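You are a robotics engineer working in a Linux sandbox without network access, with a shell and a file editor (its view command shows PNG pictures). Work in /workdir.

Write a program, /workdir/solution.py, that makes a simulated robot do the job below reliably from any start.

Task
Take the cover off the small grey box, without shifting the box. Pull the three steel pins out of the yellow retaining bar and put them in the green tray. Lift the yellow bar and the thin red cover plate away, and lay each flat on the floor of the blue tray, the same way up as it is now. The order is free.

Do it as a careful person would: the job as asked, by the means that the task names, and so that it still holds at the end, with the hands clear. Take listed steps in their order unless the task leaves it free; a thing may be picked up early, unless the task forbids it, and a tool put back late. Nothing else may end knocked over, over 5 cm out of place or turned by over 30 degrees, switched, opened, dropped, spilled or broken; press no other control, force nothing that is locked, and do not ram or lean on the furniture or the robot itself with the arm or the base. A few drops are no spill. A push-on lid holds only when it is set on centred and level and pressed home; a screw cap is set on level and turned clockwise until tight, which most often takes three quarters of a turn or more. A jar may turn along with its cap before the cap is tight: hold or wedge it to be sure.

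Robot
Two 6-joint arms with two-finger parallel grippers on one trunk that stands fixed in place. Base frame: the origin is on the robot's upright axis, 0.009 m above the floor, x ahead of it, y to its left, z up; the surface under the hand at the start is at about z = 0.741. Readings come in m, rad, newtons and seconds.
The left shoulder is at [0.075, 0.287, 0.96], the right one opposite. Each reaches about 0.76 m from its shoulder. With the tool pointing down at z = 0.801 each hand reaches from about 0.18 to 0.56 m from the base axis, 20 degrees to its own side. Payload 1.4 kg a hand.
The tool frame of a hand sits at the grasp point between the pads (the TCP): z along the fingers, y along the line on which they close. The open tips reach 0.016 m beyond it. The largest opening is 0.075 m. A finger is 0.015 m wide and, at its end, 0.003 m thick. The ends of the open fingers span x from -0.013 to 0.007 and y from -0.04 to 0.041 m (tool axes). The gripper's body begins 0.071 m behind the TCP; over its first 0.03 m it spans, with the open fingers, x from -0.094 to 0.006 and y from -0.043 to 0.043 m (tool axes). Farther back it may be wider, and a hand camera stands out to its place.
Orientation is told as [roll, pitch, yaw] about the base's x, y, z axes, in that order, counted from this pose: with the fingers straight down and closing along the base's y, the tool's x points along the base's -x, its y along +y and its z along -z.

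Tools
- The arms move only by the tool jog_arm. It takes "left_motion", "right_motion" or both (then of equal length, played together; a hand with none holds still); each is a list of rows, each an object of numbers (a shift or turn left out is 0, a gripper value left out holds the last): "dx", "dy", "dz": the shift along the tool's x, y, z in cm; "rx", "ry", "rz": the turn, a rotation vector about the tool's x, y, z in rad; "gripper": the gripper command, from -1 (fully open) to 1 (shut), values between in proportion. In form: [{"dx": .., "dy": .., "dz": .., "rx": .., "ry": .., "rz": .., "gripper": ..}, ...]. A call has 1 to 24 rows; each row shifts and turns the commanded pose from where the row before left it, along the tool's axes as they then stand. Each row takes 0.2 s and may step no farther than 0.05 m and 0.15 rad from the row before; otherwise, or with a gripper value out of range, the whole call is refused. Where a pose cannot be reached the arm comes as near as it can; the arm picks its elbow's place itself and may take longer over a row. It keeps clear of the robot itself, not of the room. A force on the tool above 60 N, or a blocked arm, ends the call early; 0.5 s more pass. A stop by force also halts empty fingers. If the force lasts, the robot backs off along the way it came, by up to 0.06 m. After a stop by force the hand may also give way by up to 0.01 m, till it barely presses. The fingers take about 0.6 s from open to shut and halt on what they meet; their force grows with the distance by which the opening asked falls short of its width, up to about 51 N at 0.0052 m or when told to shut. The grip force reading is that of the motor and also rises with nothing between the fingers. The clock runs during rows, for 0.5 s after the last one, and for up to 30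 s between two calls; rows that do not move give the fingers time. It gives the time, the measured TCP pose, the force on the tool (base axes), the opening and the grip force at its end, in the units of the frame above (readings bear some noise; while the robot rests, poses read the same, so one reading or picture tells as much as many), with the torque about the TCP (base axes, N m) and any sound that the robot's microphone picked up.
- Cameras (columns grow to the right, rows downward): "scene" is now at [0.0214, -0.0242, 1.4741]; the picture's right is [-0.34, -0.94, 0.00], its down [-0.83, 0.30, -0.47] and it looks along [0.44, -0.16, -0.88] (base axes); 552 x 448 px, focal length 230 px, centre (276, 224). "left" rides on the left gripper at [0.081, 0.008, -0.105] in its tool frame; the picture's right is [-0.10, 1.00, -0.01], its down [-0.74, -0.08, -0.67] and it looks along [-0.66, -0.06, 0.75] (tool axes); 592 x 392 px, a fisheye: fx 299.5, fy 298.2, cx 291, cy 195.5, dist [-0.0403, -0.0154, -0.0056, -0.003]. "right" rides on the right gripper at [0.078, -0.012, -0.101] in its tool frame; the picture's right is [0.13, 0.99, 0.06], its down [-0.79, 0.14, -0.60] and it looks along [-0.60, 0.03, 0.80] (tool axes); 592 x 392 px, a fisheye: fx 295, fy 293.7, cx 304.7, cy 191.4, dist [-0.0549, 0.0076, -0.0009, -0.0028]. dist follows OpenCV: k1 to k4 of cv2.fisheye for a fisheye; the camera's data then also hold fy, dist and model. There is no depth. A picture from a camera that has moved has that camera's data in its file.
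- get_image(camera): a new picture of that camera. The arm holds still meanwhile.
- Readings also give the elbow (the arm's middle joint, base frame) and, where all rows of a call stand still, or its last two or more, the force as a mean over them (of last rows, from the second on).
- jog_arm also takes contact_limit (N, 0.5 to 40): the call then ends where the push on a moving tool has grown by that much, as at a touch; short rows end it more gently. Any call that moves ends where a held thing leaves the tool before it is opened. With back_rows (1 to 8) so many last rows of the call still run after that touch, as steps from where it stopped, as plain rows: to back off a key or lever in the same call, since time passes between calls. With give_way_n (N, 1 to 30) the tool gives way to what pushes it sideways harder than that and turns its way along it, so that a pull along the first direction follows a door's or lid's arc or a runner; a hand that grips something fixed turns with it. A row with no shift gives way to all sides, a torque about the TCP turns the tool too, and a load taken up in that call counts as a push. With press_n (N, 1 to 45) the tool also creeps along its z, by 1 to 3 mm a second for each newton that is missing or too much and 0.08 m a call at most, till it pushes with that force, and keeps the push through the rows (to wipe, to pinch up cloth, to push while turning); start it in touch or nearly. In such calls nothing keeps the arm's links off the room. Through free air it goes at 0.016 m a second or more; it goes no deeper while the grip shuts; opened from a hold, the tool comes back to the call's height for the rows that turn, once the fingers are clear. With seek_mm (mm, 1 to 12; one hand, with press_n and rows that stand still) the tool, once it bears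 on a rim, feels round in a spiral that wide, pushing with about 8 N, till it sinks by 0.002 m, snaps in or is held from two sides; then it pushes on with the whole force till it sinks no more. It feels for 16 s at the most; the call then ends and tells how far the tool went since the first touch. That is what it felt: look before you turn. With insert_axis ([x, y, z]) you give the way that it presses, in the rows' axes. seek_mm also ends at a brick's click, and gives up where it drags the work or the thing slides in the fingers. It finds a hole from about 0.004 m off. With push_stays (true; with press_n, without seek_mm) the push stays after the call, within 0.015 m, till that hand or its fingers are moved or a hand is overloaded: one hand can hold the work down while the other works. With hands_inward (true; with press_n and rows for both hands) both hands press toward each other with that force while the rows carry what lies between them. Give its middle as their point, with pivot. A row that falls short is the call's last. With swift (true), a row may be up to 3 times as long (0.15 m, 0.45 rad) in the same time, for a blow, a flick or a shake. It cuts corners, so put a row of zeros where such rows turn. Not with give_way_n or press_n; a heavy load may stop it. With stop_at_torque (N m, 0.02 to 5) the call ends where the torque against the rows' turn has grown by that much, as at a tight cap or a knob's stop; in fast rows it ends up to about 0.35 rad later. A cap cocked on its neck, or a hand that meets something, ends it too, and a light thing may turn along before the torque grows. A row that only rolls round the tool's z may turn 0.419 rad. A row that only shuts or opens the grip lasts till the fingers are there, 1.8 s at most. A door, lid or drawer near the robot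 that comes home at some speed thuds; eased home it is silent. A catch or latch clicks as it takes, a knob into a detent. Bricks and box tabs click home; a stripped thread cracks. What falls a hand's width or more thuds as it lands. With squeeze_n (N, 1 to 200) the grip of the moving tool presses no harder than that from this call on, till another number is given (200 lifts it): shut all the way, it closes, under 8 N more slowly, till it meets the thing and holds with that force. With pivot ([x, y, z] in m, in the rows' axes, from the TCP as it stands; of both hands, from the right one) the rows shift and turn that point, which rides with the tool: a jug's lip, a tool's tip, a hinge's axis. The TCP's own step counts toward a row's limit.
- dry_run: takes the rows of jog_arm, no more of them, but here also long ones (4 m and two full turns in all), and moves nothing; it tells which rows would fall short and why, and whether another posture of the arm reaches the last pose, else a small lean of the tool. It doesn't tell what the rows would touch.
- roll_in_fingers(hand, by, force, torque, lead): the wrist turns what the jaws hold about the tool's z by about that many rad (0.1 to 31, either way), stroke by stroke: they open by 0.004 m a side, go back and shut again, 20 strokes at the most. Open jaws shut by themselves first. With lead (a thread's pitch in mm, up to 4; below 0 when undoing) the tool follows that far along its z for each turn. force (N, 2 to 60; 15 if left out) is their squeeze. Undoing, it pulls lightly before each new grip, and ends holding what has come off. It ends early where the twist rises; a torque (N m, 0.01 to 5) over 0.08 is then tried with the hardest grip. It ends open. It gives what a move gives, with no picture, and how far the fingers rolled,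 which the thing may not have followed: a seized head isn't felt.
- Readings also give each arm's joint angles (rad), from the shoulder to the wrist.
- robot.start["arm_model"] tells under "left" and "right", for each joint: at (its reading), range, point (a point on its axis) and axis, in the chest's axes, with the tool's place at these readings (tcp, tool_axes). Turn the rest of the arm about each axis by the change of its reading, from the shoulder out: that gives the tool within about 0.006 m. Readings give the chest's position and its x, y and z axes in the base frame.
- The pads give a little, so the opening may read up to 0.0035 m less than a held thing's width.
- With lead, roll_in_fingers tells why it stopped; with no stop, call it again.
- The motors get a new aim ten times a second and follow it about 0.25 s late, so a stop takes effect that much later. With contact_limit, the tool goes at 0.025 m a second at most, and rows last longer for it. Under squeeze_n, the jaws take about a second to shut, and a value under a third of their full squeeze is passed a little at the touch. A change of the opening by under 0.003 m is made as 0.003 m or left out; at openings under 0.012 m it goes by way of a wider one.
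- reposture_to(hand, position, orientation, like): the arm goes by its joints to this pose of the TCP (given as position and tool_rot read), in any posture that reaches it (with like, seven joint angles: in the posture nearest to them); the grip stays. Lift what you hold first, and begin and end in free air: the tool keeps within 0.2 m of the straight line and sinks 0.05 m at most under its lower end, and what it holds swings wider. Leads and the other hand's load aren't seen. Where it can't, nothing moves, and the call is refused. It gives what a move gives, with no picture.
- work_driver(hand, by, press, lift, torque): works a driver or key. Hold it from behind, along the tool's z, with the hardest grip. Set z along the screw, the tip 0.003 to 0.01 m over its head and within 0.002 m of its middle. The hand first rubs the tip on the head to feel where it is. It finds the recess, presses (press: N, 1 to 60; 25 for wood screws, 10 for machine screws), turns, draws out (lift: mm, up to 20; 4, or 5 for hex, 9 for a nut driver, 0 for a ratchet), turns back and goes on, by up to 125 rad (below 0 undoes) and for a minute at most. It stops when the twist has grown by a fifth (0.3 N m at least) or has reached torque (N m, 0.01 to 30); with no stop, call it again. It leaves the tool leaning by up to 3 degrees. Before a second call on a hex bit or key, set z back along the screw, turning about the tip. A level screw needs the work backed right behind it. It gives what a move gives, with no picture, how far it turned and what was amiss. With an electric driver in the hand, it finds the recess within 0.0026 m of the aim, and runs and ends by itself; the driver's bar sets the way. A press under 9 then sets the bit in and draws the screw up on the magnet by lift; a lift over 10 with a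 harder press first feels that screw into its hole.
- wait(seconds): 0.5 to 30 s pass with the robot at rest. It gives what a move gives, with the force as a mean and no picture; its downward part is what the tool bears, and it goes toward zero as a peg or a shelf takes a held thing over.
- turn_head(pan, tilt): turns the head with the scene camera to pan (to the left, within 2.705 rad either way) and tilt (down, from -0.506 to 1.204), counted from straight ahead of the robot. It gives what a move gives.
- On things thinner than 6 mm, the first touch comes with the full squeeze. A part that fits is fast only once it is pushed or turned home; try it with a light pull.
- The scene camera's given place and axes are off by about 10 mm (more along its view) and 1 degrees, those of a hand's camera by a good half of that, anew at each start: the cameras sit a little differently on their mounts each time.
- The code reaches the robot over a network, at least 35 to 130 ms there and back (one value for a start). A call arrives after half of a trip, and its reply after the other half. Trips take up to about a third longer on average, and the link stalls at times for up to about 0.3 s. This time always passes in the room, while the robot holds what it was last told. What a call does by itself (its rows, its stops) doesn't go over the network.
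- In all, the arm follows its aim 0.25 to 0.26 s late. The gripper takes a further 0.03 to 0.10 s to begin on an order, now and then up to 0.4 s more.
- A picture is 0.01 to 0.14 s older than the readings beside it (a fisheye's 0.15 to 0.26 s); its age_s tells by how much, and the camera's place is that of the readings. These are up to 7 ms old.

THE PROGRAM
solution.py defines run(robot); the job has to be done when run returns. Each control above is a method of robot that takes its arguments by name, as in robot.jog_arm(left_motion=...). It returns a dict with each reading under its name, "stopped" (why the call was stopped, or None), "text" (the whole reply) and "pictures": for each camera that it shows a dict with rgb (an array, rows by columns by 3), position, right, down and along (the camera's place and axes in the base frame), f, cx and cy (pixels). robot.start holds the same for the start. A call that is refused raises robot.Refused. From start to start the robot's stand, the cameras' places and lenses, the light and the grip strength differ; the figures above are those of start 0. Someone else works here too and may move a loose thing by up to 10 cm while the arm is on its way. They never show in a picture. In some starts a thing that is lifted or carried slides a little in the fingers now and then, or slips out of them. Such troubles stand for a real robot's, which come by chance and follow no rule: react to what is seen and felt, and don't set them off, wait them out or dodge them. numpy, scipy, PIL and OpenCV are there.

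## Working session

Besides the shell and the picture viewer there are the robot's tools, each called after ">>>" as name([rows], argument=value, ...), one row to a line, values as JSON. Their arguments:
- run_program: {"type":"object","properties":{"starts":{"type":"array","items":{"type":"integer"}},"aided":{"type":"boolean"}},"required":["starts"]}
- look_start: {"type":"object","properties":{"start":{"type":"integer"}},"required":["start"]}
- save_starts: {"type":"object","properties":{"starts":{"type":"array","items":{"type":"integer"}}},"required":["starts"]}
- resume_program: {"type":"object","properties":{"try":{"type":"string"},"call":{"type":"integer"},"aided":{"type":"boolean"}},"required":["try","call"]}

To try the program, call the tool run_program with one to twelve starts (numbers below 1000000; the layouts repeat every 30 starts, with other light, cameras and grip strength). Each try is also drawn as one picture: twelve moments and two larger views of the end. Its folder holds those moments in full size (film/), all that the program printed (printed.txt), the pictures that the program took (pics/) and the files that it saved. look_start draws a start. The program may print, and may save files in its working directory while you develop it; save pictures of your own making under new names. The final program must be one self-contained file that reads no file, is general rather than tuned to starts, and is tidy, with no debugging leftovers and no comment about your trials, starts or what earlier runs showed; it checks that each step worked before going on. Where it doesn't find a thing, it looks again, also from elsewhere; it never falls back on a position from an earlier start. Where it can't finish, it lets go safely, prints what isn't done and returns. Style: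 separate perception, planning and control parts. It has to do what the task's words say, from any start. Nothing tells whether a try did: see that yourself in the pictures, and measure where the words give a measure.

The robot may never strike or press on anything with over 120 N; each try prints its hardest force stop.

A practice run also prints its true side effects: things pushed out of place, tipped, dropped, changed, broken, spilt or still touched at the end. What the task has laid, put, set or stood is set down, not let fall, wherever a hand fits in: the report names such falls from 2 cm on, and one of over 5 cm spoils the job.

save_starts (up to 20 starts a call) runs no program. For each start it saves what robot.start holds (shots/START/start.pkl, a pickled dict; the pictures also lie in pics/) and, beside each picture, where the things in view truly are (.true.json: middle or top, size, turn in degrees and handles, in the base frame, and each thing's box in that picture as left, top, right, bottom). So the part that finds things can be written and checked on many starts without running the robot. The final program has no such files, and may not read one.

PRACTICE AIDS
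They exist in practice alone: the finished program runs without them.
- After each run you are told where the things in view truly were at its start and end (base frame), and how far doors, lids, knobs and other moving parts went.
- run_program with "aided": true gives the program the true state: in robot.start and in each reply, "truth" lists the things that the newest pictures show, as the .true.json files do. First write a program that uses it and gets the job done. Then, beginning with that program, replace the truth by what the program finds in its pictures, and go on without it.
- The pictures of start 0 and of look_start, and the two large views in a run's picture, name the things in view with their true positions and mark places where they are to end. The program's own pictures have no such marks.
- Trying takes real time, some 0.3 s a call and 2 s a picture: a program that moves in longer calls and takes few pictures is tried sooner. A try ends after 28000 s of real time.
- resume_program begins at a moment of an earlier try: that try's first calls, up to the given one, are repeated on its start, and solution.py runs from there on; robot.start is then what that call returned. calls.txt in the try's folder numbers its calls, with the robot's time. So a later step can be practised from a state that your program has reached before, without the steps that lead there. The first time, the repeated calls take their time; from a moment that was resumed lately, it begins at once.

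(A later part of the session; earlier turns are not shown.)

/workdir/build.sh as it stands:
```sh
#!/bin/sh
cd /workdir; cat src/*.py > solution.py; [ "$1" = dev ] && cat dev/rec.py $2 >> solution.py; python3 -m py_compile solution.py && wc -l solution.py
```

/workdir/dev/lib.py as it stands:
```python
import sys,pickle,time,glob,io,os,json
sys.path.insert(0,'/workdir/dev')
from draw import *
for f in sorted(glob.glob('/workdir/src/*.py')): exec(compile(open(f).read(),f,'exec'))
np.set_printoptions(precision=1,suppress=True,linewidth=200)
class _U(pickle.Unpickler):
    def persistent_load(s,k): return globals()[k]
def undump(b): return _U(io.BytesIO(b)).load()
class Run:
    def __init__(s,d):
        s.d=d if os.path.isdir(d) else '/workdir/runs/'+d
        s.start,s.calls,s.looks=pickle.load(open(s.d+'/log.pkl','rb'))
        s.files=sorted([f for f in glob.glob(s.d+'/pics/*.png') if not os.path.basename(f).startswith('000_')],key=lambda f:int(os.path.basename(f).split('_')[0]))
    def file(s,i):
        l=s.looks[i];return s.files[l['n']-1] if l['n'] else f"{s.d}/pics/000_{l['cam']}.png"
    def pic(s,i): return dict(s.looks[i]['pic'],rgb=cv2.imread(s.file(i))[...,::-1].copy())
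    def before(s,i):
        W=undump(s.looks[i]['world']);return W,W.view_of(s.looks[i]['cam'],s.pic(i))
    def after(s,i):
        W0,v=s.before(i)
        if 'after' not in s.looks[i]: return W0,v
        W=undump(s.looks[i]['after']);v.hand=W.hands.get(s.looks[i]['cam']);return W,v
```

```bash
cd /workdir && cat src/3_planning.py src/4_control.py
```

```text
# --------------------------------------------------------------------------
# Planning
# --------------------------------------------------------------------------

RELEASE_PLAY = 7 * MM  # how much wider than a part the jaws open to let it go
SAFE_HEIGHT = 120 * MM  # above everything that takes part in the job
CORNERS = grid(*[(-1, 1)] * 3)

# A grip is the hand's pose in the part's frame, a spot the part's resting pose in its tray's frame,
# and a tilt the pose, relative to the spot, in which the part touches down.
Options = namedtuple("Options", "cost grip width opening spot tilt", defaults=(None, None))


def chosen(options, index):
    return Options(*(column[index] for column in options if column is not None))


class Terrain:
    """The table and the things on it, as upright boxes to be kept off."""

    def __init__(self, things):
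        self.boxes = [(np.eye(2), np.zeros(2), np.full(2, 9.0), 0.0)]
        for thing in things:
            for middle, half in thing.shape.boxes:
                corners = apply(thing.pose, middle + half * CORNERS)
                centre, size, angle = cv2.minAreaRect(np.float32(corners[:, :2] / MM))
                axes = turn(Z, -angle * DEG)[:2, :2]
                self.boxes.append((axes, axes @ centre * MM, np.array(size) * MM / 2, corners[:, 2].max()))

    def gaps(self, poses, centres, radii):
        """For each box: its level gap to each ball, and how far that ball hangs below its top."""
        placed = apply(poses, centres)
        for axes, middle, half, top in self.boxes:
            beyond = np.maximum(np.abs(placed[..., :2] @ axes.T - middle) - half, 0)
            yield np.hypot(beyond[..., 0], beyond[..., 1]) - radii, top - placed[..., 2] + radii

    def room(self, poses, centres, radii=0):
        """How far the balls could move sideways at each pose."""
        return np.min([np.where(depth > 2 * MM, gap, 1).min(-1) for gap, depth in self.gaps(poses, centres, radii)], 0)

    def rise(self, poses, margin, centres, radii=0):
        """How far each pose has to go up (or may go down) for the balls to clear everything by the margin."""
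        depths = [np.where(gap < margin, depth, -1).max(-1) for gap, depth in self.gaps(poses, centres, radii)]
        return np.max(depths, 0) + margin


def crowding(room):
    return np.where(room > MM, np.polyval([1, 1.5, 0], 4 * MM / np.maximum(room, MM)), np.inf)


def bearing(hand, poses):
    away = origin(poses) - hand.kinematics.shoulder
    return np.arctan2(away[..., 1], away[..., 0])


def strain(hand, poses):
    """A cost for working near the end of the arm's reach, infinite beyond it."""
    typical = frame(origin(poses).reshape(-1, 3).mean(0), hand_axes(bearing(hand, poses).mean(), 30 * DEG))
    joints = hand.kinematics.solve(nudged(raised(poses, 20 * MM), -hand.error(typical)))
    slack = hand.kinematics.slack(joints)
    return np.where(slack > 0.01, (0.07 / np.maximum(slack, 0.01)) ** 2, np.inf)


def quarter_turns(part):
    """By how many quarter turns a fallen bar has rolled over."""
    return round(np.arctan2(*part.pose[2, 1:3]) / (np.pi / 2)) if part.shape is BAR else 0


def stance(part, set_down=False):
    """The turn from a level frame to the part's own, and the part's half size in that level frame.

    A bar that has rolled over gets a quarter turn back each time that it is set down.
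    """
    turns = quarter_turns(part)
    axes = turn(X, (turns - set_down * np.sign(turns)) * np.pi / 2)
    if part.shape is PIN and abs(part.pose[2, 2]) < 0.7:
        up = unit(part.pose[2, :3] * (X + Y))
        axes = np.array([Z, np.cross(up, Z), up])
    return frame(axes=axes), part.shape.half[np.abs(axes).argmax(1)]


def grip_depth(part):
    return min(17 * MM, (0.87 if quarter_turns(part) else 1.5) * stance(part)[1][2])


def pinch(heading, lean, depth):
    """Hand poses whose pads reach this deep below the origin and bear evenly about it."""
    axes = hand_axes(heading, lean)
    pad = Jaws.PAD @ axes.swapaxes(-1, -2)
    top = pad[..., 2].min(-1, keepdims=True) + depth
    touching = (pad[..., 2] < top)[..., None]
    middle = (pad * touching).sum(-2) / touching.sum(-2)
    return frame(-np.concatenate([middle[..., :2], top], -1), axes)


def backed(pose, distance):
    """The hand's pose moved as nearly upward as it can be without a finger pushing what is between them."""
    closing = axes_of(pose)[:, 1]
    return shifted(pose, distance * unit(Z - closing * closing[2]))


def grips(world, hand, part):
    """The best ways in which the hand can take the part from where it is."""
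    own, half = stance(part)
    standing, slope = half[2] == PIN.half[2], round(tilt_of(part.pose @ inverse(own)) / (5 * DEG))
    headings = np.arange(0, 360, 15 if standing else 90) * DEG
    offsets = [0] if standing else np.linspace(-0.85, 0.85, 11) * half[0]
    heading, lean, offset = grid(headings, np.arange(-slope, 10 + slope) * 5 * DEG, offsets).T
    poses = shifted(pinch(heading, lean, grip_depth(part)), offset[:, None] * (turn(Z, heading) @ X) + half[2] * Z)
    length, width = 2 * np.where(np.abs(np.sin(heading))[:, None] > 0.7, half[1::-1], half[:2]).T
    grip = inverse(own) @ poses
    cost = strain(hand, part.pose @ grip) + ((np.pi - tilt_of(part.pose @ grip)) / (35 * DEG)) ** 2
    cost += np.where(np.abs(offset) < 0.43 * length, (offset / (0.25 * half[0])) ** 2, np.inf)
    centres, radii = hand_balls(hand, 0)
    cost[(norm(np.maximum(np.abs(apply(poses, centres)) - half, 0)) < radii).any(1)] = np.inf

    terrain = Terrain(set(world.things) - {part, *world.lying_on(part)})
    openings = np.minimum(width + MM * np.array([[20], [8]]), Jaws.WIDEST)
    rooms = openings - width
    for opening in np.unique(openings):
        room = terrain.room(part.pose @ grip, *hand_balls(hand, opening))
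        rooms = np.where(openings == opening, np.minimum(rooms, room), rooms)
    cost += crowding(rooms.max(0))
    options = Options(cost, grip, width, rooms.argmax(0).choose(openings))
    return chosen(options, np.argsort(cost)[:min(60, np.isfinite(cost).sum())])


def free_spots(tray, terrain, part):
    """The poses in which the part fits on the tray's floor, and what their tightness costs."""
    own, half = stance(part, set_down=True)
    step, yaw_step = {PIN: (8 * MM, 30), BAR: (3 * MM, 5), PLATE: (6 * MM, 15)}[part.shape]
    across = [np.arange(-(inside // step), inside / step) * step for inside in tray.shape.inside]
    places = grid(*across, [half[2] + Tray.FLOOR - tray.shape.half[2]], np.arange(0, 360, yaw_step) * DEG)
    spots = frame(places[:, :3], turn(Z, places[:, 3]))
    spots = spots[(np.abs(apply(spots, half * CORNERS)[..., :2]) < tray.shape.inside - 2 * MM).all((1, 2))] @ own
    cost = crowding(terrain.room(tray.pose @ spots, part.shape.rim()))
    return spots[np.isfinite(cost)], cost[np.isfinite(cost)]


def tilts_for(part, grip, angle):
    """The part tipped up on a lower edge: about the jaws' line, or so that a bar that has rolled topples back."""
    own, half = stance(part, set_down=True)
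    axis = np.tile(X, (len(grip), 1)) if quarter_turns(part) else axes_of(own @ grip)[..., 1]
    axes = turn(axis, angle)
    lowest = -np.sign(axes[:, 2]) * half
    return inverse(own) @ frame(lowest - times(axes, lowest), axes) @ own


def transfers(world, hand, part, options, angle=0.0):
    """For each free spot in the part's tray, the best of these grips to set it down with; the best first."""
    tray, terrain = world.tray_for(part), Terrain(set(world.things) - {part})
    spots, cost = free_spots(tray, terrain, part)
    if not len(spots) or not len(options.cost):
        return chosen(options, slice(0))
    tilts = tilts_for(part, options.grip, angle)
    poses = (tray.pose @ spots)[:, None] @ (tilts @ options.grip)
    costs = options.cost + strain(hand, poses)
    best = costs.argmin(1)
    poses, options = poses[np.arange(len(best)), best], chosen(options, best)
    cost += costs.min(1) + (norm(difference(tray.pose @ spots, part.pose)[:, 3:]) / 2.5) ** 2
    for width in np.unique(options.width):
        these = np.isfinite(cost) & (options.width == width)
        cost[these] += crowding(terrain.room(poses[these], *hand_balls(hand, width + RELEASE_PLAY)))
    return chosen(options._replace(cost=cost, spot=spots, tilt=tilts[best]), np.argsort(cost)[:np.isfinite(cost).sum()])


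def cost_for_plate(world, hand, bar_spots):
    """For each spot of the bar, the cost of the best transfer that it leaves for the plate."""
    if not world.plate.known or world.is_placed(world.plate):
        return 0
    later = transfers(world, hand, world.plate, grips(world, hand, world.plate))
    if not len(later.cost):
        return 0
    later = chosen(later, np.unique(np.geomspace(1, len(later.cost), 600).astype(int)) - 1)
    fingers = apply(later.grip, (later.width[:, None, None] / 2 + 9 * MM) * np.array([Y, -Y]) + 10 * MM * Z)
    taken = np.concatenate([apply(later.spot, fingers), apply(later.spot, (PLATE.half * CORNERS)[::2])], 1)
    gaps = (norm(np.maximum(np.abs(apply(inverse(spot), taken)) - BAR.half, 0)[..., :2]).min(1) for spot in bar_spots)
    return np.minimum([np.min(later.cost + crowding(gap)) for gap in gaps], 100)


def best_transfer(world, hand, part, options):
    """The cheapest transfer, or None; the part touches down level unless that will not do."""
    turns, best = quarter_turns(part), None
    angles = [{1: 40, 2: 25}[abs(turns)] * np.sign(turns)] if turns else [0, 5, -5, 12, -12, 25, -25, 40, -40]
    for angle in angles:
        if best and best.cost < 2 * abs(angle):
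            break
        found = transfers(world, hand, part, options, angle * DEG)
        if len(found.cost):
            cost = found.cost + 2 * abs(angle) + (cost_for_plate(world, hand, found.spot) if part is world.bar else 0)
            if not best or cost.min() < best.cost:
                best = chosen(found._replace(cost=cost), cost.argmin())
    return best


def plan_pick(world, hand, part):
    """The grip that serves best both for taking the part and for setting it down, or None."""
    return best_transfer(world, hand, part, grips(world, hand, part))


def plan_place(world, hand, part, width):
    """The best spot for a part as it now sits in the fingers, or None."""
    widths = np.array([width])
    return best_transfer(world, hand, part, Options(np.zeros(1), inverse(part.relative)[None], widths, widths))


def needed_rise(world, hand, poses, margin):
    """How far each pose has to go up (or may go down) for the hand and its load to keep the margin."""
    centres, radii = hand_balls(hand, hand.opening)
    if world.load and world.load.holder is hand:
        rim = apply(world.load.relative, world.load.shape.rim())
        centres, radii = np.vstack([centres, rim]), np.pad(radii, (0, len(rim)))
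    return Terrain(set(world.things) - {world.load}).rise(poses, margin, centres, radii)


def plan_path(world, hand, goal, margin, via=()):
    """Up, over and down to the goal, no higher than the hand and its load have to go."""
    corners = [hand.pose, *via, goal]
    ends = hand.kinematics.solve(np.array(corners[-2:]))
    if np.ptp(ends[:, -1]) > 2.5:  # the wrist cannot turn the short way round
        halfway = hand.kinematics.forward(ends.mean(0))[0]
        corners.insert(-1, frame(origin(corners[-2] + goal) / 2, axes_of(halfway)))
    step = min(margin, 25 * MM)
    over = polyline(corners, step)
    if world.load:
        over[:, 2, 3] = np.minimum(over[:, 2, 3], goal[2, 3])
    over = np.concatenate([[hand.pose], over])
    height = origin(over)[:, 2] + np.maximum(needed_rise(world, hand, over, margin), 0)
    height = np.minimum(np.maximum.accumulate(height), np.maximum.accumulate(height[::-1])[::-1])
    padded = np.pad(height, 1, mode="edge")
    over[:, 2, 3] = np.max([padded[:-2], height, padded[2:]], 0)
    return polyline([hand.pose, *over, goal], 1.5 * step)


def plan_carry(world, hand, goal):
    """A low path for the load.  Flat parts leave the box lengthwise: off its side, one that slipped would flip."""
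    load, box, margin = world.load, world.box, 12 * MM
    paths = [plan_path(world, hand, goal, margin)]
    if load.shape is not PIN and free_range([box], origin(load.pose), -Z) < 1:
        along, across = axes_of(box.pose).T[:2]
        along = along * np.sign(along @ (hand.kinematics.shoulder - origin(box.pose)))
        overlap = BOX.half[0] - ((apply(load.pose, load.shape.rim()) - origin(box.pose)) @ along).min()
        for gap in MM * np.array([15, 30, 45]):
            beyond = shifted(hand.pose, (overlap + gap) * along)
            past = shifted(beyond, 0.5 * across * (across @ origin(goal - beyond)))
            paths.append(plan_path(world, hand, goal, margin, [beyond, past]))

    def cost(path):
        steps, heights = norm(np.diff(origin(path), axis=0)), origin(path[1:] - goal)[:, 2]
        return steps @ (heights + 20 * MM) + (hand.kinematics.slack(hand.joints_for(path)).min() < -0.02)

    return min(paths, key=lambda path: cost(path) + 0.5 * (path is paths[0]))


def plan_vantage(world, hand, target, distance, aside):
    """A pose from which the hand's camera sees the target past the fingertips and the box, or None."""
    heading, lean, ahead = grid(np.arange(-75, 76, 15), np.arange(0, 41, 5), [24, 32, 42]).T * DEG
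    axes = hand_axes(bearing(hand, frame(target)) + heading, lean)
    poses = frame(target - times(axes, origin(hand.mount) + distance * turn(-Y, ahead) @ Z), axes)
    rise = np.maximum(needed_rise(world, hand, poses, 30 * MM), SAFE_HEIGHT - origin(poses)[:, 2]).clip(0)
    poses = raised(poses, rise)
    hidden = free_range([world.box] * world.box.known, target, unit(origin(poses @ hand.mount) - target)) < 1
    cost = strain(hand, poses) + ((heading - aside) ** 2 + lean ** 2 + ahead ** 2) / 0.25 + rise / 0.03 + 5 * hidden
    return poses[cost.argmin()] if np.isfinite(cost.min()) else None


def places_to_search(world, part):
    """Where a lost part was last and, unless that was down in its tray, places round about."""
    last, tray = origin(part.last_pose), world.tray_for(part)
    if free_range([tray], last, -Z) < PIN.half[2] + 4 * MM:
        return [origin(tray.pose)]
    return last * (X + Y) + np.vstack([np.zeros(3), 0.12 * turn(Z, np.arange(4) * np.pi / 2) @ Y])


# --------------------------------------------------------------------------
# Control
# --------------------------------------------------------------------------

class Trouble(Exception):
    """A step did not work."""


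class Lag:
    """How far each joint trails its command: a bias, plus friction in the way that it last moved."""

    def __init__(self):
        self.values = np.transpose([np.zeros(6), [0.003, 0.014, 0.006, 0.006, 0.005, 0.004]])
        self.cov = np.tile(np.diag([0.008, 0.002]) ** 2, (6, 1, 1))

    def __call__(self, way):
        bias, friction = self.values.T
        return bias + way * friction

    def learn(self, way, shortfall, distance):
        self.cov[:, 0, 0] += (0.0007 + 0.008 * distance) ** 2
        effect = np.transpose([np.abs(way), way])
        shared = times(self.cov, effect)
        gain = shared / (dot(effect, shared) + 0.004 ** 2)[:, None]
        self.values += gain * np.clip(shortfall, -0.015, 0.015)[:, None]
        self.cov -= gain[:, :, None] * shared[:, None]


class Arm:
    """Steers one soft arm."""

    ROW_KEYS = ("dx", "dy", "dz", "rx", "ry", "rz")
    MOST_ROWS = 24
    JERKINESS = np.array([0.5, 1.6, 1.1, 1.1, 0.8, 0.5]) / 1000

    def __init__(self, robot, hand):
        self.robot, self.hand, self.kinematics, self.lag = robot, hand, hand.kinematics, Lag()
        self.restart(robot.start)

    def note(self, reply):
        side = self.hand.side
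        axes = Rotation.from_euler("xyz", reply[side + "_tool_rot"]).as_matrix() @ TOOL_DOWN
        self.hand.reading = frame(reply[side + "_position"] - TABLE_GUESS, axes)
        self.hand.opening = reply[side + "_opening"]

    def restart(self, reply):
        """Rows count from the commanded pose, so make that pose known by commanding the present one."""
        side = self.hand.side
        self.note(reply)
        self.command = self.hand.reading
        with suppress(self.robot.Refused):
            self.note(self.robot.reposture_to(
                hand=side, position=reply[side + "_position"], orientation=reply[side + "_tool_rot"]))

    def jog(self, rows, **limits):
        for first in range(0, len(rows), self.MOST_ROWS):
            reply = self.robot.jog_arm(**{self.hand.side + "_motion": rows[first:first + self.MOST_ROWS]}, **limits)
            self.note(reply)
            if reply["stopped"]:
                self.restart(reply)
                raise Trouble(reply["stopped"])

    def come_to_rest(self):
        for _ in range(5):
            before = self.hand.reading
            self.note(self.robot.wait(seconds=0.5))
            if norm(origin(self.hand.reading) - origin(before)) < 0.6 * MM:
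                return

    def drive(self, path, free=True):
        """Take the joints along a path, then ease the command so that friction holds them there."""
        here = self.kinematics.solve(self.hand.reading)
        last, ways = here, [np.zeros(6)]
        for joints in path:
            moves = np.abs(joints - last) > 4e-4
            ways.append(np.where(moves, np.sign(joints - last), ways[-1]))
            last = np.where(moves, joints, last)
        aims = path + self.lag(np.array(ways[1:]))
        aims = np.array([here + self.lag(0.7 * ways[1]), *aims, *[aims[-1]] * 3, path[-1] + self.lag(0)])
        rows = []
        for aim in self.kinematics.forward(aims)[0]:
            for pose in line(self.command, aim, 0.045, 0.14):
                row = difference(inverse(self.command) @ pose, np.eye(4)) * anyhow(100, 1)
                rows.append(dict(zip(self.ROW_KEYS, row.tolist())))
                self.command = pose
        self.jog(rows)
        self.come_to_rest()
        if free:
            self.lag.learn(ways[-1], path[-1] - self.kinematics.solve(self.hand.reading), norm(path[-1] - here))

    def follow(self, poses, free=True):
        self.drive(self.hand.joints_for(poses), free)

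    def slide(self, goal, free=True):
        self.follow(line(self.hand.pose, goal, 5 * MM), free)

    def is_at(self, goal, tolerance):
        error = difference(goal, self.hand.pose)
        return (np.abs(error[:3]) < tolerance).all() and norm(error[3:]) < 1.5 * DEG

    def settle(self, goal, tolerance, tries=5):
        """Creep up to the goal with as few joints as will do, since each one that moves does so in jerks."""
        weights, subsets = np.r_[tolerance.min() / tolerance, 0.1, 0.1, 0.1], grid(*[(0, 1)] * 6)[1:]
        for _ in range(tries):
            if self.is_at(goal, tolerance):
                return
            here, error = self.kinematics.solve(self.hand.reading), difference(goal, self.hand.pose) * weights
            effect = self.kinematics.jacobian(here) * weights[:, None] * subsets[:, None]
            back = effect.swapaxes(1, 2)
            steps = times(np.linalg.inv(back @ effect + 1e-4 * np.eye(6)), back @ error)
            cost = norm(error - times(effect, steps)) ** 2 + np.square(effect * self.JERKINESS).sum((1, 2))
            self.drive(here + steps[[cost.argmin()]])

    def open(self, opening):
        self.jog([{"gripper": float(np.clip(1 - 2 * opening / Jaws.WIDEST, -1, 1))}, {"dx": 0}])

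    def shut(self, force):
        self.jog([{"gripper": 1}, {"dx": 0}, {"dx": 0}], squeeze_n=force)
```

```bash
cd /workdir && cat src/5_task.py dev/rec.py dev/drop1.py dev/ed.py
```

```text
# --------------------------------------------------------------------------
# The job
# --------------------------------------------------------------------------

SQUEEZE = {PIN: 20, BAR: 25, PLATE: 15}
HEAD_POSES = ((0, 0.95), (-0.4, 0.9), (0.4, 0.9), (0, 0.7))
MOST_TRIES = 12  # to find or to take any one part
MOST_TROUBLES = 30


class Job:
    def __init__(self, robot):
        self.robot, self.world = robot, World(robot.start)
        self.arms = [Arm(robot, self.world.hands[side]) for side in ("right", "left")]  # the working one first
        for side in self.world.hands:
            self.world.view_of(side, robot.start["pictures"][side])
        self.tries = Counter()
        self.load_width = 0.0
        self.doubted, self.confirmed = set(), set()

    @property
    def arm(self):
        return self.arms[0]

    @property
    def hand(self):
        return self.arm.hand

    # Moving

    def park(self, arm):
        goal = frame([0.27, 0.38 * np.sign(arm.kinematics.shoulder[1]), 0.21], TOOL_DOWN)
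        if norm(origin(arm.hand.pose - goal)) > 0.05:
            arm.follow(plan_path(self.world, arm.hand, goal, 40 * MM))

    def travel(self, goal, margin):
        self.arm.follow(plan_path(self.world, self.hand, goal, margin))

    def withdraw(self):
        """Open a little, draw the fingers off whatever they were round, and open wide."""
        self.arm.open(self.hand.opening + MM + RELEASE_PLAY)
        clear = backed(self.hand.pose, 18 * MM)
        self.arm.follow(polyline([self.hand.pose, clear, raised(clear, (12 + 35 * abs(clear[2, 1])) * MM)], 5 * MM))
        self.arm.open(Jaws.WIDEST)

    # Looking

    def view(self, camera):
        return self.world.view_of(camera, self.robot.get_image(camera=camera)["pictures"][camera])

    def look(self, needed=None):
        """Update the world from the hand's camera, and make sure of the load and of a thing that is needed next."""
        if self.load_is_gone():
            raise Trouble(f"the {self.world.load.name} has left the fingers")
        view = self.view(self.hand.side)
        self.world.track(view)
        if self.world.is_missing(needed) and needed not in self.confirmed:
            self.doubted.add(needed)
            raise Trouble(f"the {needed.name} does not show where it was")
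        return view

    def look_at(self, target, distance, aside=0.0):
        vantage = plan_vantage(self.world, self.hand, target, distance, aside)
        if vantage is not None:
            self.travel(vantage, 30 * MM)
        return self.look()

    def views_of_table(self):
        for arm in self.arms:
            self.park(arm)
        for pan, tilt in HEAD_POSES:
            self.robot.turn_head(pan=pan, tilt=tilt)
            yield self.view("scene")
        for y in (-0.15, 0, 0.15):
            yield self.look_at(np.array([0.5, y, 0]), 0.35)

    def survey(self):
        """Find the trays and the stack, then look at them closely, which also calibrates the hand."""
        world = self.world
        sought = [world.green, world.blue, *(world.stack if len(world.stack) > 1 else [])]
        for thing in sought:
            thing.lose()
        for view in self.views_of_table():
            for tray in (world.green, world.blue):
                if not tray.known:
                    world.find_level(view, tray, 0)
            if not world.stack[0].known:
                world.find_stack(view)
            world.track(view)
            if all(thing.known for thing in sought):
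                return self.calibrate()
        raise Trouble("not found: " + ", ".join(thing.name for thing in sought if not thing.known))

    def calibrate(self):
        top, tray = self.world.stack[0], self.world.blue
        for thing, distance, aside in ((top, 0.27, 0), (tray, 0.25, -0.3), (top, 0.2, -0.6)):
            self.look_at(origin(thing.pose), distance, aside)

    def confirm(self, things):
        """Look at things from up to three sides; those that never show count as lost."""
        unseen = set(things)
        for aside in (0, 0.7, -0.7):
            self.look_at(np.mean([origin(thing.pose) for thing in unseen], 0), 0.22, aside)
            self.confirmed |= set(filter(self.world.is_seen, unseen))
            unseen -= self.confirmed
            if not unseen:
                return
        for thing in unseen:
            thing.lose()

    def search(self, part):
        """Look for a lost part from three sides, first from afar and then closely."""
        self.tries[part] += 1
        for place in places_to_search(self.world, part):
            for distance, enough in ((0.25, 0.65), (0.2, 1)):
                sights = [Sight(self.world, self.look_at(place, distance, aside), part) for aside in (0.7, 0, -0.7)]
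                pose, sigma, sureness = Search(self.world, part, sights).locate(place)
                if sureness < enough:
                    break
                place = origin(pose)
            else:
                part.put(pose, sigma)
                self.confirmed.add(part)
                return
        self.tries[part] += MOST_TRIES // 2
        raise Trouble(f"not found: {part.name}")

    # Handling

    def load_is_gone(self):
        return self.world.load and self.hand.opening < min(self.load_width - 5 * MM, 0.8 * self.load_width)

    def take(self, part):
        """Pick the part up; failing a plan, change hands, or else make room by laying the bar down anew."""
        world = self.world
        self.tries[part] += 1
        if plan := plan_pick(world, self.hand, part):
            self.pick(part, plan)
        elif plan_pick(world, self.arms[1].hand, part):
            self.park(self.arm)
            self.arms.reverse()
            self.calibrate()
        elif part is world.plate and self.tries[part] < 3 and (plan := plan_pick(world, self.hand, world.bar)):
            self.pick(world.bar, plan)
        else:
            self.tries[part] += MOST_TRIES // 3
            part.lose()
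            raise Trouble(f"no hand can get the {part.name} to its tray")

    def approach(self, part, plan):
        arm, hover = self.arm, 12 * MM + grip_depth(part)
        tolerance = MM * np.array([1.5, 1.5, 0.6 if part.shape is PLATE else 1.5])
        arm.open(plan.opening)
        self.travel(backed(part.pose @ plan.grip, hover), 15 * MM)
        self.world.belief.loosen(part.slot, 5 * CREEPING)
        self.look(part)
        arm.settle(backed(part.pose @ plan.grip, hover), MM * np.array([3, 3, 6]))
        arm.slide(backed(part.pose @ plan.grip, MM))
        for _ in range(6):
            self.look(part)
            if arm.is_at(part.pose @ plan.grip, 1.25 * tolerance):
                return
            arm.settle(part.pose @ plan.grip, tolerance)
        raise Trouble(f"the fingers did not get round the {part.name}")

    def pick(self, part, plan):
        arm, hand, world = self.arm, self.hand, self.world
        self.approach(part, plan)
        self.confirmed, self.doubted = set(), {part}
        world.stack = [thing for thing in world.stack if thing is not part]
        arm.shut(SQUEEZE[part.shape])
        world.belief.loosen(part.slot, 5 * CREEPING)
        self.look()
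        shallow = origin(hand.pose - part.pose @ plan.grip)[2] > 0.45 * grip_depth(part)
        if shallow or not -4 * MM < hand.opening - plan.width < 1.5 * MM:
            raise Trouble(f"the fingers have no good hold on the {part.name}")
        held = inverse(hand.pose) @ part.pose
        arm.slide(raised(hand.pose, 22 * MM if part.shape is PIN else 10 * MM))
        part.put(held, SLIDING / 2, hand)
        self.doubted, self.load_width = set(), plan.width
        self.look()

    def place(self, part):
        arm, hand, world, tray = self.arm, self.hand, self.world, self.world.tray_for(part)
        plan = plan_place(world, hand, part, self.load_width)
        if plan is None:
            self.put_down()
            raise Trouble(f"there is no way to set the {part.name} down as it is held")

        def goal(height):
            return raised(tray.pose @ plan.spot @ plan.tilt @ inverse(part.relative), height)

        hover = 2 * tray.shape.half[2] + 8 * MM
        arm.follow(plan_carry(world, hand, goal(hover)))
        self.look(tray)
        arm.settle(goal(hover - 3 * MM), MM * np.array([2, 2, 6]))
        arm.slide(goal(4 * MM))
        self.look(tray)
        arm.slide(goal(-2 * MM), free=False)
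        self.look()
        tilted = tilt_of(plan.tilt) > 6 * DEG
        if tilted and abs(hand.pose[2, 1]) < 0.5:  # one end is down; the part pivots between level jaws
            flat = shifted(goal(0), origin(tray.pose @ (plan.spot - plan.spot @ plan.tilt)))
            part.lose()
            arm.slide(raised(flat, max(0, needed_rise(world, hand, flat, MM))), free=False)
        elif tilted:
            part.lose()
        else:
            part.put(inverse(tray.pose) @ part.pose, anyhow(1.5 * MM, 1.5 * DEG), tray)
        self.confirmed = set()
        self.withdraw()
        self.look()
        if not world.is_placed(part):
            part.lose()

    def put_down(self):
        """Lower the load onto whatever is under it, and let go."""
        with suppress(Trouble):
            drop = MM - needed_rise(self.world, self.hand, self.hand.pose, MM)
            self.arm.slide(raised(self.hand.pose, -drop), free=False)
        self.world.load.lose()
        self.withdraw()

    def back_off(self):
        """After a step has failed: go up and clear, keeping hold of a load that is still there."""
        if self.load_is_gone():
            self.world.load.lose()
        if not self.world.load:
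            self.withdraw()
        height = origin(self.hand.pose)[2]
        if height < SAFE_HEIGHT:
            self.arm.slide(raised(self.hand.pose, 10 * MM if self.world.load else SAFE_HEIGHT - height))

    # The order of things

    def step(self):
        """Do what is most urgent; tells whether there was anything left to do."""
        world = self.world
        parts = [part for part in world.parts if self.tries[part] < MOST_TRIES]
        if not all(thing.known for thing in (world.green, world.blue, *world.stack)):
            self.survey()
        elif doubted := [thing for thing in self.doubted - self.confirmed if thing.known]:
            self.doubted = set()
            self.confirm(doubted)
        elif world.load:
            self.place(world.load)
        elif lost := [part for part in parts if not part.known]:
            self.search(lost[-1])
        elif ready := [part for part in parts if not world.is_placed(part) and not world.lying_on(part)]:
            self.take(ready[0])
        elif unchecked := [part for part in parts if world.is_placed(part) and part not in self.confirmed]:
            self.confirm(part for part in unchecked if world.tray_for(part) is world.tray_for(unchecked[-1]))
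        else:
            return False
        return True

    def work(self):
        for _ in range(MOST_TROUBLES):
            try:
                while self.step():
                    pass
                return
            except (Trouble, self.robot.Refused) as trouble:
                print("Trouble:", trouble)
                with suppress(Trouble):
                    self.back_off()

    def finish(self):
        with suppress(Trouble):
            if self.world.load:
                self.put_down()
        with suppress(Trouble):
            self.park(self.arm)
        left = [part for part in self.world.parts if not self.world.is_placed(part)]
        for part in left:
            print(f"Not done: the {part.name} was not seen lying properly in the {self.world.tray_for(part).name}.")
        if not left:
            print("Done: the pins are in the green tray, and the bar and the plate lie flat in the blue tray.")


def run(robot):
    job = Job(robot)
    try:
        job.work()
    finally:
        job.finish()


# ---- development recorder ----
import pickle as _pk, time as _tm, traceback as _tb, io as _io
_real_run = run
_NAMES = {"green tray": "pass tray", "blue tray": "workpiece tray", "grey box": "controller module", "red plate": "blank plate", "yellow bar": "dowel pin holder"}
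def _dump(o):
    class P(_pk.Pickler):
        def persistent_id(s, x):
            if isinstance(x, type) and globals().get(x.__name__) is x and x.__module__ == World.__module__: return x.__name__
            if isinstance(x, Block):
                for k, v in globals().items():
                    if v is x: return k
        def reducer_override(s, x):
            if not isinstance(x, (type, tuple)) and type(x).__module__ == World.__module__ and globals().get(type(x).__name__) is type(x):
                import copyreg
                return copyreg._reconstructor, (type(x), object, None), x.__dict__
            return NotImplemented
    b = _io.BytesIO(); P(b).dump(o); return b.getvalue()
def run(robot):
    np.set_printoptions(precision=1, suppress=True, linewidth=200)
    CALLS, LOOKS, OUT, ALL = [], [], [], {}
    S = dict(truth=robot.start.get('truth', []), t=0, npic=0)
    def log(*a): OUT.append(f"[{len(CALLS)} t{S['t']:.0f}] " + ' '.join(map(str, a)))
    import builtins
    def pr(*a): log('PRINT', *a); builtins.print(*a)
    globals()['print'] = pr
    class R:
        start = robot.start; Refused = robot.Refused
        def __getattr__(s, n):
            def f(**k):
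                try: d = getattr(robot, n)(**k)
                except robot.Refused as e: log('REFUSED', n, e); raise
                CALLS.append((n, k, {a: b for a, b in d.items() if a != 'pictures'}))
                ALL.update({t['name']: t for t in d.get('truth', []) if 'centre' in t})
                S['t'] = d.get('time', S['t'])
                if n == 'get_image': S['truth'] = d.get('truth', []); S['npic'] += 1
                if d.get('stopped'): log('STOPPED', d['stopped'])
                for a in d:
                    if 'sound' in a or 'heard' in a: log('SOUND', d[a])
                if 'squeeze_n' in k: log('shut', [(d[x + '_opening'], d[x + '_gripper_force']) for x in ('left', 'right') if x + '_motion' in k])
                return d
            return f
    vo, tr = World.view_of, World.track
    def view_of(w, cam, pic):
        LOOKS.append(dict(call=len(CALLS), cam=cam, n=S['npic'], pic={k: v for k, v in pic.items() if k != 'rgb'}, world=_dump(w), truth=S['truth']))
        return vo(w, cam, pic)
    def track(w, view, *a, **k):
        tr(w, view, *a, **k); o = []; m = [t for t in w.things if w.is_missing(t)]
        LOOKS[-1]['after'] = _dump(w)
        for t in w.things:
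            s = w.support.get(t); x = t.name.split()[0][:3] + (t.name[-1] if t.shape is PIN else '') + (f":{s.share:.2f}/{s.count}" if s else ':-')
            o.append(x)
        log('look', len(LOOKS) - 1, [f.name for f in _tb.extract_stack()[-4:-1]], 'MISSING' if m else '', *[t.name for t in m], '|', *o)
        return m
    World.view_of, World.track = view_of, track
    for name in ('plan_pick', 'plan_place'):
        def wrap(fn, name=name):
            def g(w, h, part, *a):
                t0 = _tm.process_time(); p = fn(w, h, part, *a)
                if p is None: log(name, part.name, h.side, 'NONE'); return p
                hp = part.pose @ p.grip; pl = w.tray_for(part).pose @ p.spot @ p.tilt @ p.grip
                log(name, part.name, h.side, f'cost {p.cost:.2f} w {p.width*1e3:.0f}/{p.opening*1e3:.0f} lean {180-tilt_of(hp)/DEG:.0f}/{180-tilt_of(pl)/DEG:.0f} head {yaw_of(-hp)/DEG:.0f}/{yaw_of(-pl)/DEG:.0f} grip', origin(p.grip) * 1e3, 'spot', origin(p.spot) * 1e3, f'yaw {yaw_of(p.spot)/DEG:.0f} tilt {tilt_of(p.tilt)/DEG:.0f} q3 {h.joints_for(hp)[2]:.2f}/{h.joints_for(pl)[2]:.2f} cpu {_tm.process_time()-t0:.1f}')
                return p
            return g
        globals()[name] = wrap(globals()[name])
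    lo, fa = Search.locate, World.fit_all
    def locate(s, near):
        t0 = _tm.process_time(); p, sg, c = lo(s, near)
        log('LOCATE', s.part.name, origin(p) * 1e3, f'yaw {yaw_of(p)/DEG:.0f} tilt {tilt_of(p)/DEG:.0f} sure {c:.1f} cpu {_tm.process_time()-t0:.1f}', [(t['centre'], t['yaw'], t['tilt']) for t in ALL.values() if t['name'] == _NAMES.get(s.part.name)])
        return p, sg, c
    def fit_all(w, view, prior, loosened=None):
        n = fa(w, view, prior, loosened)
        if not loosened: S['n0'] = n
        elif n > S['n0'] + 25: log('SHIFTED', [t.name for t in w.things if t.slot == loosened[0]] or 'hand', round(S['n0']), round(n))
        return n
    Search.locate, World.fit_all = locate, fit_all
    try: _real_run(R())
    except Exception: pr(_tb.format_exc())
    log('cpu', _tm.process_time())
    open('log.txt', 'w').write('\n'.join(OUT) + '\n')
    st = dict(robot.start, pictures={c: {k: v for k, v in p.items() if k != 'rgb'} for c, p in robot.start['pictures'].items()})
    _pk.dump((st, CALLS, LOOKS), open('log.pkl', 'wb'))

def _work(self):
    rng = np.random.default_rng(int(abs(self.robot.start['right_position'][0]) * 1e4 + abs(self.robot.start['left_position'][1]) * 1e7))
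    w = self.world
    self.survey()
    for part in w.parts:
        try:
            plan = plan_pick(w, self.hand, part)
            self.pick(part, plan)
            tray = w.tray_for(part)
            path = plan_path(w, self.hand, raised(tray.pose @ plan.spot @ inverse(part.relative), 18 * MM), 12 * MM, self.hand.opening)
            d = norm((origin(path) - origin(self.hand.pose))[:, :2]); f = rng.uniform(0.12, 0.75)
            k = int(np.argmax(d > f * d[-1]))
            self.arm.follow(path[:k + 1])
            near = origin(part.pose) * [1, 1, 0]
            print('DROP', part.name, round(f, 2), origin(part.pose) * 1e3)
            self.arm.open(Jaws.WIDEST)
            part.lose()
            self.arm.come_to_rest()
            self.look()
            for aside in (-0.7, 0, 0.7):
                self.travel(plan_vantage(w, self.hand, near, 0.22, aside), 30 * MM)
                self.look()
        except Trouble as trouble:
            print(trouble)
            part.lose()
            self.arm.slide(raised(self.hand.pose, 30 * MM))
            self.arm.open(Jaws.WIDEST)
    self.inspect(w.blue)
    self.inspect(w.green)
    self.park()
    w.track(self.view("scene"))
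Job.work = _work
def sub(f,a,b):
    s=open(f).read();assert s.count(a)==1,(f,a,s.count(a));open(f,'w').write(s.replace(a,b))
def between(f,a,b,new):
    s=open(f).read();i=s.index(a);j=s.index(b,i) if b else len(s);open(f,'w').write(s[:i]+new+s[j:])
G,S,P,L,C,T=['/workdir/src/'+n+'.py' for n in('0_geometry','1_shapes','2_perception','3_planning','4_control','5_task')]
```

```bash
cd /workdir && cat dev/ana.py dev/tr.py dev/show.py dev/last.py; cat t_plan.py
```

```text
import sys,pickle,glob,numpy as np,os
np.set_printoptions(precision=1,suppress=True,linewidth=200)
for d in sorted(sum([glob.glob(f'/workdir/runs/{a}*') for a in sys.argv[1:]],[])):
    if not os.path.exists(d+'/log.pkl'): print(d,'no log');continue
    st,C,L=pickle.load(open(d+'/log.pkl','rb'));last={};ev=[];first={}
    for i,tr in enumerate([st.get('truth',[])]+[c[2].get('truth',[]) for c in C]):
        for t in tr:
            if 'centre' in t and t['name'] in('pass tray','workpiece tray','controller module','cap screw'):
                p=np.array(t['centre']);n=t['name'];first.setdefault(n,p)
                if n in last and np.linalg.norm(p-last[n][0])>.0018: ev.append(f"   call {i}: {n} moved {(p-last[n][0])*1e3} yaw {t['yaw']-last[n][1]}")
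                last[n]=p,t['yaw']
    lines=open(d+'/log.txt').read().split('\n')
    print(os.path.basename(d),lines[-2],'looks',len(L))
    for e in ev: print(e)
    for l in lines:
        if any(k in l for k in('STOPPED','SOUND','PRINT','REFUSED','NONE','LOCATE','SHIFTED','Error','File')) and 'np.True_, np.True_, np.True_, np.True_, np.True_' not in l and 'Done' not in l: print('  ',l[:220])
import sys,pickle,numpy as np
st,C,L=pickle.load(open(f'/workdir/runs/{sys.argv[1]}/log.pkl','rb'));prev=set()
for i in range(int(sys.argv[2]),min(len(C),int(sys.argv[3]))+1):
    n,k,r=C[i-1];cur={(t['name'],tuple(t['centre']),t['yaw'],t['tilt']) for t in r.get('truth',[]) if 'centre' in t}
    s='left' if 'left_motion' in k else 'right'
    print(i,n,len(k.get(s+'_motion',[])),r.get('time'),r.get(s+'_position'),r.get(s+'_opening'),r.get(s+'_ft_force'),sorted(cur-prev) if i>int(sys.argv[2]) else '');prev|=cur
import sys; sys.path.insert(0,'/workdir/dev')
from lib import *
# usage: show.py cols scale run:i,j,k ...   (suffix r = raw)
cols,sc=int(sys.argv[1]),float(sys.argv[2]);ims=[]
for a in sys.argv[3:]:
    d,ii=a.split(':');R=Run(d)
    for i in ii.split(','):
        if i.endswith('r'): im=cv2.resize(cv2.imread(R.file(int(i[:-1]))),None,fx=sc,fy=sc,interpolation=2)
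        elif i.endswith('b'): im=overlay(0,*R.before(int(i[:-1])),sc)
        else: im=overlay(0,*R.after(int(i)),sc)
        cv2.putText(im,f'{d} {i}',(5,14),0,.45,(255,255,255),1);ims.append(im)
tile(ims,cols,'/workdir/v/a.png')
import sys,pickle,glob,os
for d in sorted(sum([glob.glob(f'/workdir/runs/{a}*') for a in sys.argv[1:]],[])):
    st,C,L=pickle.load(open(d+'/log.pkl','rb'));last={}
    for c in C:
        for t in c[2].get('truth',[]):
            if 'centre' in t: last[t['name']]=t
    z=last['controller module']['foot_top_z'][0]
    print(os.path.basename(d),len(L),*[f"{n[-6:]} tilt {last[n]['tilt']} z {(last[n]['centre'][2]-z)*1e3:.0f}" for n in('dowel pin holder','blank plate')])
import sys; sys.path.insert(0,'dev')
from lib import *
for n in map(int,sys.argv[1:]):
    st=pickle.load(open(f'shots/{n}/start.pkl','rb'));W=World(st)
    T={}
    for f in glob.glob(f'shots/{n}/pics/*.true.json'):
        for t in json.load(open(f))['things']:
            if 'centre' in t: T[t['name']]=t
    b=T['controller module'];yaw=(b['yaw']+90)*DEG;P=frame([*b['centre'][:2],0],turn(Z,yaw))
    if P[0,1]>0: P=P@frame(axes=turn(Z,np.pi))
    s=upright(MM,DEG)
    W.box.put(raised(P,.03),s);W.plate.put(raised(P,.062),s);W.bar.put(raised(P,.072),s)
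    W.green.put(P@frame([0,.1305,.0125]),s);W.blue.put(P@frame([0,-.1605,.007]),s)
    h=W.hands['right'];print('layout',n,origin(W.blue.pose)*1000,yaw_of(P)/DEG)
    for part in W.parts:
        t0=time.time();p=plan_pick(W,h,part)
        if p is None: print(part.name,'NONE');continue
        hp=part.pose@p.grip;pl=W.tray_for(part).pose@p.spot@p.grip
        print('  ',part.name,f'cost {p.cost:.2f} w {p.width*1e3:.0f}/{p.opening*1e3:.0f} lean {180-tilt_of(hp)/DEG:.0f} head {yaw_of(-hp)/DEG:.0f}/{yaw_of(-pl)/DEG:.0f} grip',origin(p.grip)*1e3,'spot',origin(p.spot)[:2]*1e3,f'yaw {yaw_of(p.spot)/DEG:.0f} q3 {h.joints_for(hp)[2]:.2f}/{h.joints_for(pl)[2]:.2f} cpu {time.time()-t0:.1f}')
        h.reading=raised(hp,.022 if part.shape is PIN else .01);h.opening=p.width;part.put(inverse(p.grip),s,h);t0=time.time()
        path=plan_carry(W,h,raised(pl,2*W.tray_for(part).shape.half[2]+.008))
        if part.shape is not PIN: print('      slack',h.kinematics.slack(h.joints_for(path)).min().round(2),len(path),f'{time.time()-t0:.1f}',' '.join('%d,%d,%d'%tuple(x) for x in (origin(inverse(P)@path@part.relative)[::3]-part.shape.half*Z)*1e3))
        part.put(p.spot,s,W.tray_for(part))
```

```bash
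cd /workdir && ./build.sh dev
```

```text
1718 solution.py
```

>>> run_program(starts=[0,4,6,16], aided=true)

```text
start 0: the program ran to its end; ended at 385 s after 234 calls; force stops 0; side effects: none; picture: runs/015_start0/film.png
truly, at the start (base frame, m): dowel pin middle [0.485, 0.026, 0.827], turned -129.0 degrees; pass tray top [0.348, 0.063, 0.745], turned -39.0 degrees; dowel pin middle [0.45, -0.018, 0.827], turned -129.0 degrees; dowel pin middle [0.415, -0.061, 0.827], turned -129.0 degrees; dowel pin holder middle [0.45, -0.018, 0.813], turned -129.0 degrees; workpiece tray top [0.575, -0.117, 0.745], turned -129.0 degrees; blank plate middle [0.45, -0.018, 0.803], turned -129.0 degrees; controller module middle [0.45, -0.018, 0.771], turned -39.0 degrees; pass tray middle [0.348, 0.063, 0.753], turned -39.0 degrees; workpiece tray middle [0.575, -0.117, 0.748], turned -129.0 degrees; cap screw middle [0.586, 0.215, 0.748], turned -123.0 degrees
truly, at the end (base frame, m): dowel pin middle [0.374, 0.084, 0.763], turned -129.0 degrees; pass tray top [0.348, 0.063, 0.745], turned -39.0 degrees; dowel pin middle [0.334, 0.085, 0.763], turned -128.0 degrees; dowel pin middle [0.333, 0.044, 0.763], turned -129.0 degrees; dowel pin holder middle [0.575, -0.117, 0.753], turned -169.0 degrees; workpiece tray top [0.575, -0.117, 0.745], turned -129.0 degrees; blank plate middle [0.58, -0.167, 0.747], turned -144.0 degrees; controller module middle [0.45, -0.018, 0.771], turned -39.0 degrees; pass tray middle [0.348, 0.063, 0.753], turned -39.0 degrees; cap screw middle [0.586, 0.215, 0.748], turned -123.0 degrees
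Trouble: stopped in row 6 (right hand): the held thing left the tool; the commanded pose is now the measured one
Done: the pins are in the green tray, and the bar and the plate lie flat in the blue tray.

start 4: the program ran to its end; ended at 297 s after 189 calls; force stops 0; side effects: none; picture: runs/015_start4/film.png
truly, at the start (base frame, m): dowel pin middle [0.527, 0.034, 0.83], turned -129.0 degrees; pass tray top [0.39, 0.073, 0.748], turned -39.0 degrees; dowel pin middle [0.491, -0.009, 0.83], turned -129.0 degrees; dowel pin middle [0.456, -0.053, 0.83], turned -129.0 degrees; dowel pin holder middle [0.491, -0.009, 0.816], turned -129.0 degrees; workpiece tray top [0.616, -0.11, 0.748], turned -129.0 degrees; blank plate middle [0.491, -0.009, 0.806], turned -129.0 degrees; controller module middle [0.491, -0.009, 0.774], turned -39.0 degrees; pass tray middle [0.39, 0.073, 0.757], turned -39.0 degrees; workpiece tray middle [0.616, -0.11, 0.751], turned -129.0 degrees
truly, at the end (base frame, m): dowel pin middle [0.404, 0.091, 0.766], turned -129.0 degrees; pass tray top [0.391, 0.073, 0.748], turned -39.0 degrees; dowel pin middle [0.34, 0.051, 0.766], turned -160.0 degrees; dowel pin middle [0.376, 0.054, 0.766], turned -129.0 degrees; dowel pin holder middle [0.612, -0.113, 0.756], turned -174.0 degrees; workpiece tray top [0.616, -0.11, 0.748], turned -129.0 degrees; blank plate middle [0.612, -0.06, 0.75], turned -128.0 degrees; controller module middle [0.491, -0.009, 0.774], turned -39.0 degrees; pass tray middle [0.391, 0.073, 0.757], turned -39.0 degrees; cap screw middle [0.609, 0.254, 0.751], turned -95.0 degrees
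Done: the pins are in the green tray, and the bar and the plate lie flat in the blue tray.

start 6: the program ran to its end; ended at 329 s after 199 calls; force stops 0; side effects: none; picture: runs/015_start6/film.png
truly, at the start (base frame, m): dowel pin middle [0.517, -0.009, 0.833], turned -139.0 degrees; pass tray top [0.389, 0.051, 0.751], turned -49.0 degrees; dowel pin middle [0.433, -0.083, 0.833], turned -139.0 degrees; dowel pin holder middle [0.475, -0.046, 0.819], turned -139.0 degrees; workpiece tray top [0.581, -0.167, 0.751], turned -139.0 degrees; blank plate middle [0.475, -0.046, 0.809], turned -139.0 degrees; controller module middle [0.475, -0.046, 0.777], turned -49.0 degrees; pass tray middle [0.389, 0.051, 0.759], turned -49.0 degrees; cap screw middle [0.595, 0.121, 0.754], turned -114.0 degrees; workpiece tray middle [0.581, -0.167, 0.754], turned -139.0 degrees
truly, at the end (base frame, m): dowel pin middle [0.415, 0.073, 0.769], turned -138.0 degrees; pass tray top [0.389, 0.051, 0.751], turned -49.0 degrees; dowel pin middle [0.37, 0.001, 0.769], turned -167.0 degrees; dowel pin middle [0.374, 0.035, 0.769], turned -139.0 degrees; dowel pin holder middle [0.58, -0.164, 0.759], turned -179.0 degrees; workpiece tray top [0.581, -0.167, 0.751], turned -139.0 degrees; blank plate middle [0.582, -0.217, 0.753], turned -139.0 degrees; controller module middle [0.475, -0.046, 0.777], turned -49.0 degrees; pass tray middle [0.389, 0.051, 0.759], turned -49.0 degrees; workpiece tray middle [0.581, -0.167, 0.754], turned -139.0 degrees
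Trouble: stopped in row 6 (right hand): the held thing left the tool; the commanded pose is now the measured one
Done: the pins are in the green tray, and the bar and the plate lie flat in the blue tray.

start 16: the program ran to its end; ended at 307 s after 193 calls; force stops 0; side effects: none; picture: runs/015_start16/film.png
truly, at the start (base frame, m): pass tray top [0.398, 0.098, 0.763], turned -39.0 degrees; dowel pin middle [0.499, 0.017, 0.845], turned -129.0 degrees; dowel pin middle [0.464, -0.027, 0.845], turned -129.0 degrees; dowel pin holder middle [0.499, 0.017, 0.831], turned -129.0 degrees; workpiece tray top [0.624, -0.083, 0.763], turned -129.0 degrees; blank plate middle [0.499, 0.017, 0.821], turned -129.0 degrees; controller module middle [0.499, 0.017, 0.789], turned -39.0 degrees; pass tray middle [0.398, 0.098, 0.771], turned -39.0 degrees; cap screw middle [0.643, 0.254, 0.766], turned -70.0 degrees; workpiece tray middle [0.624, -0.083, 0.766], turned -129.0 degrees
truly, at the end (base frame, m): dowel pin middle [0.413, 0.117, 0.781], turned -129.0 degrees; pass tray top [0.398, 0.098, 0.763], turned -39.0 degrees; dowel pin middle [0.41, 0.078, 0.781], turned -159.0 degrees; dowel pin middle [0.379, 0.073, 0.781], turned -129.0 degrees; dowel pin holder middle [0.621, -0.088, 0.771], turned -174.0 degrees; workpiece tray top [0.624, -0.083, 0.763], turned -129.0 degrees; blank plate middle [0.619, -0.034, 0.765], turned -129.0 degrees; controller module middle [0.499, 0.017, 0.789], turned -39.0 degrees; pass tray middle [0.398, 0.098, 0.771], turned -39.0 degrees; cap screw middle [0.643, 0.254, 0.766], turned -70.0 degrees
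Done: the pins are in the green tray, and the bar and the plate lie flat in the blue tray.
```

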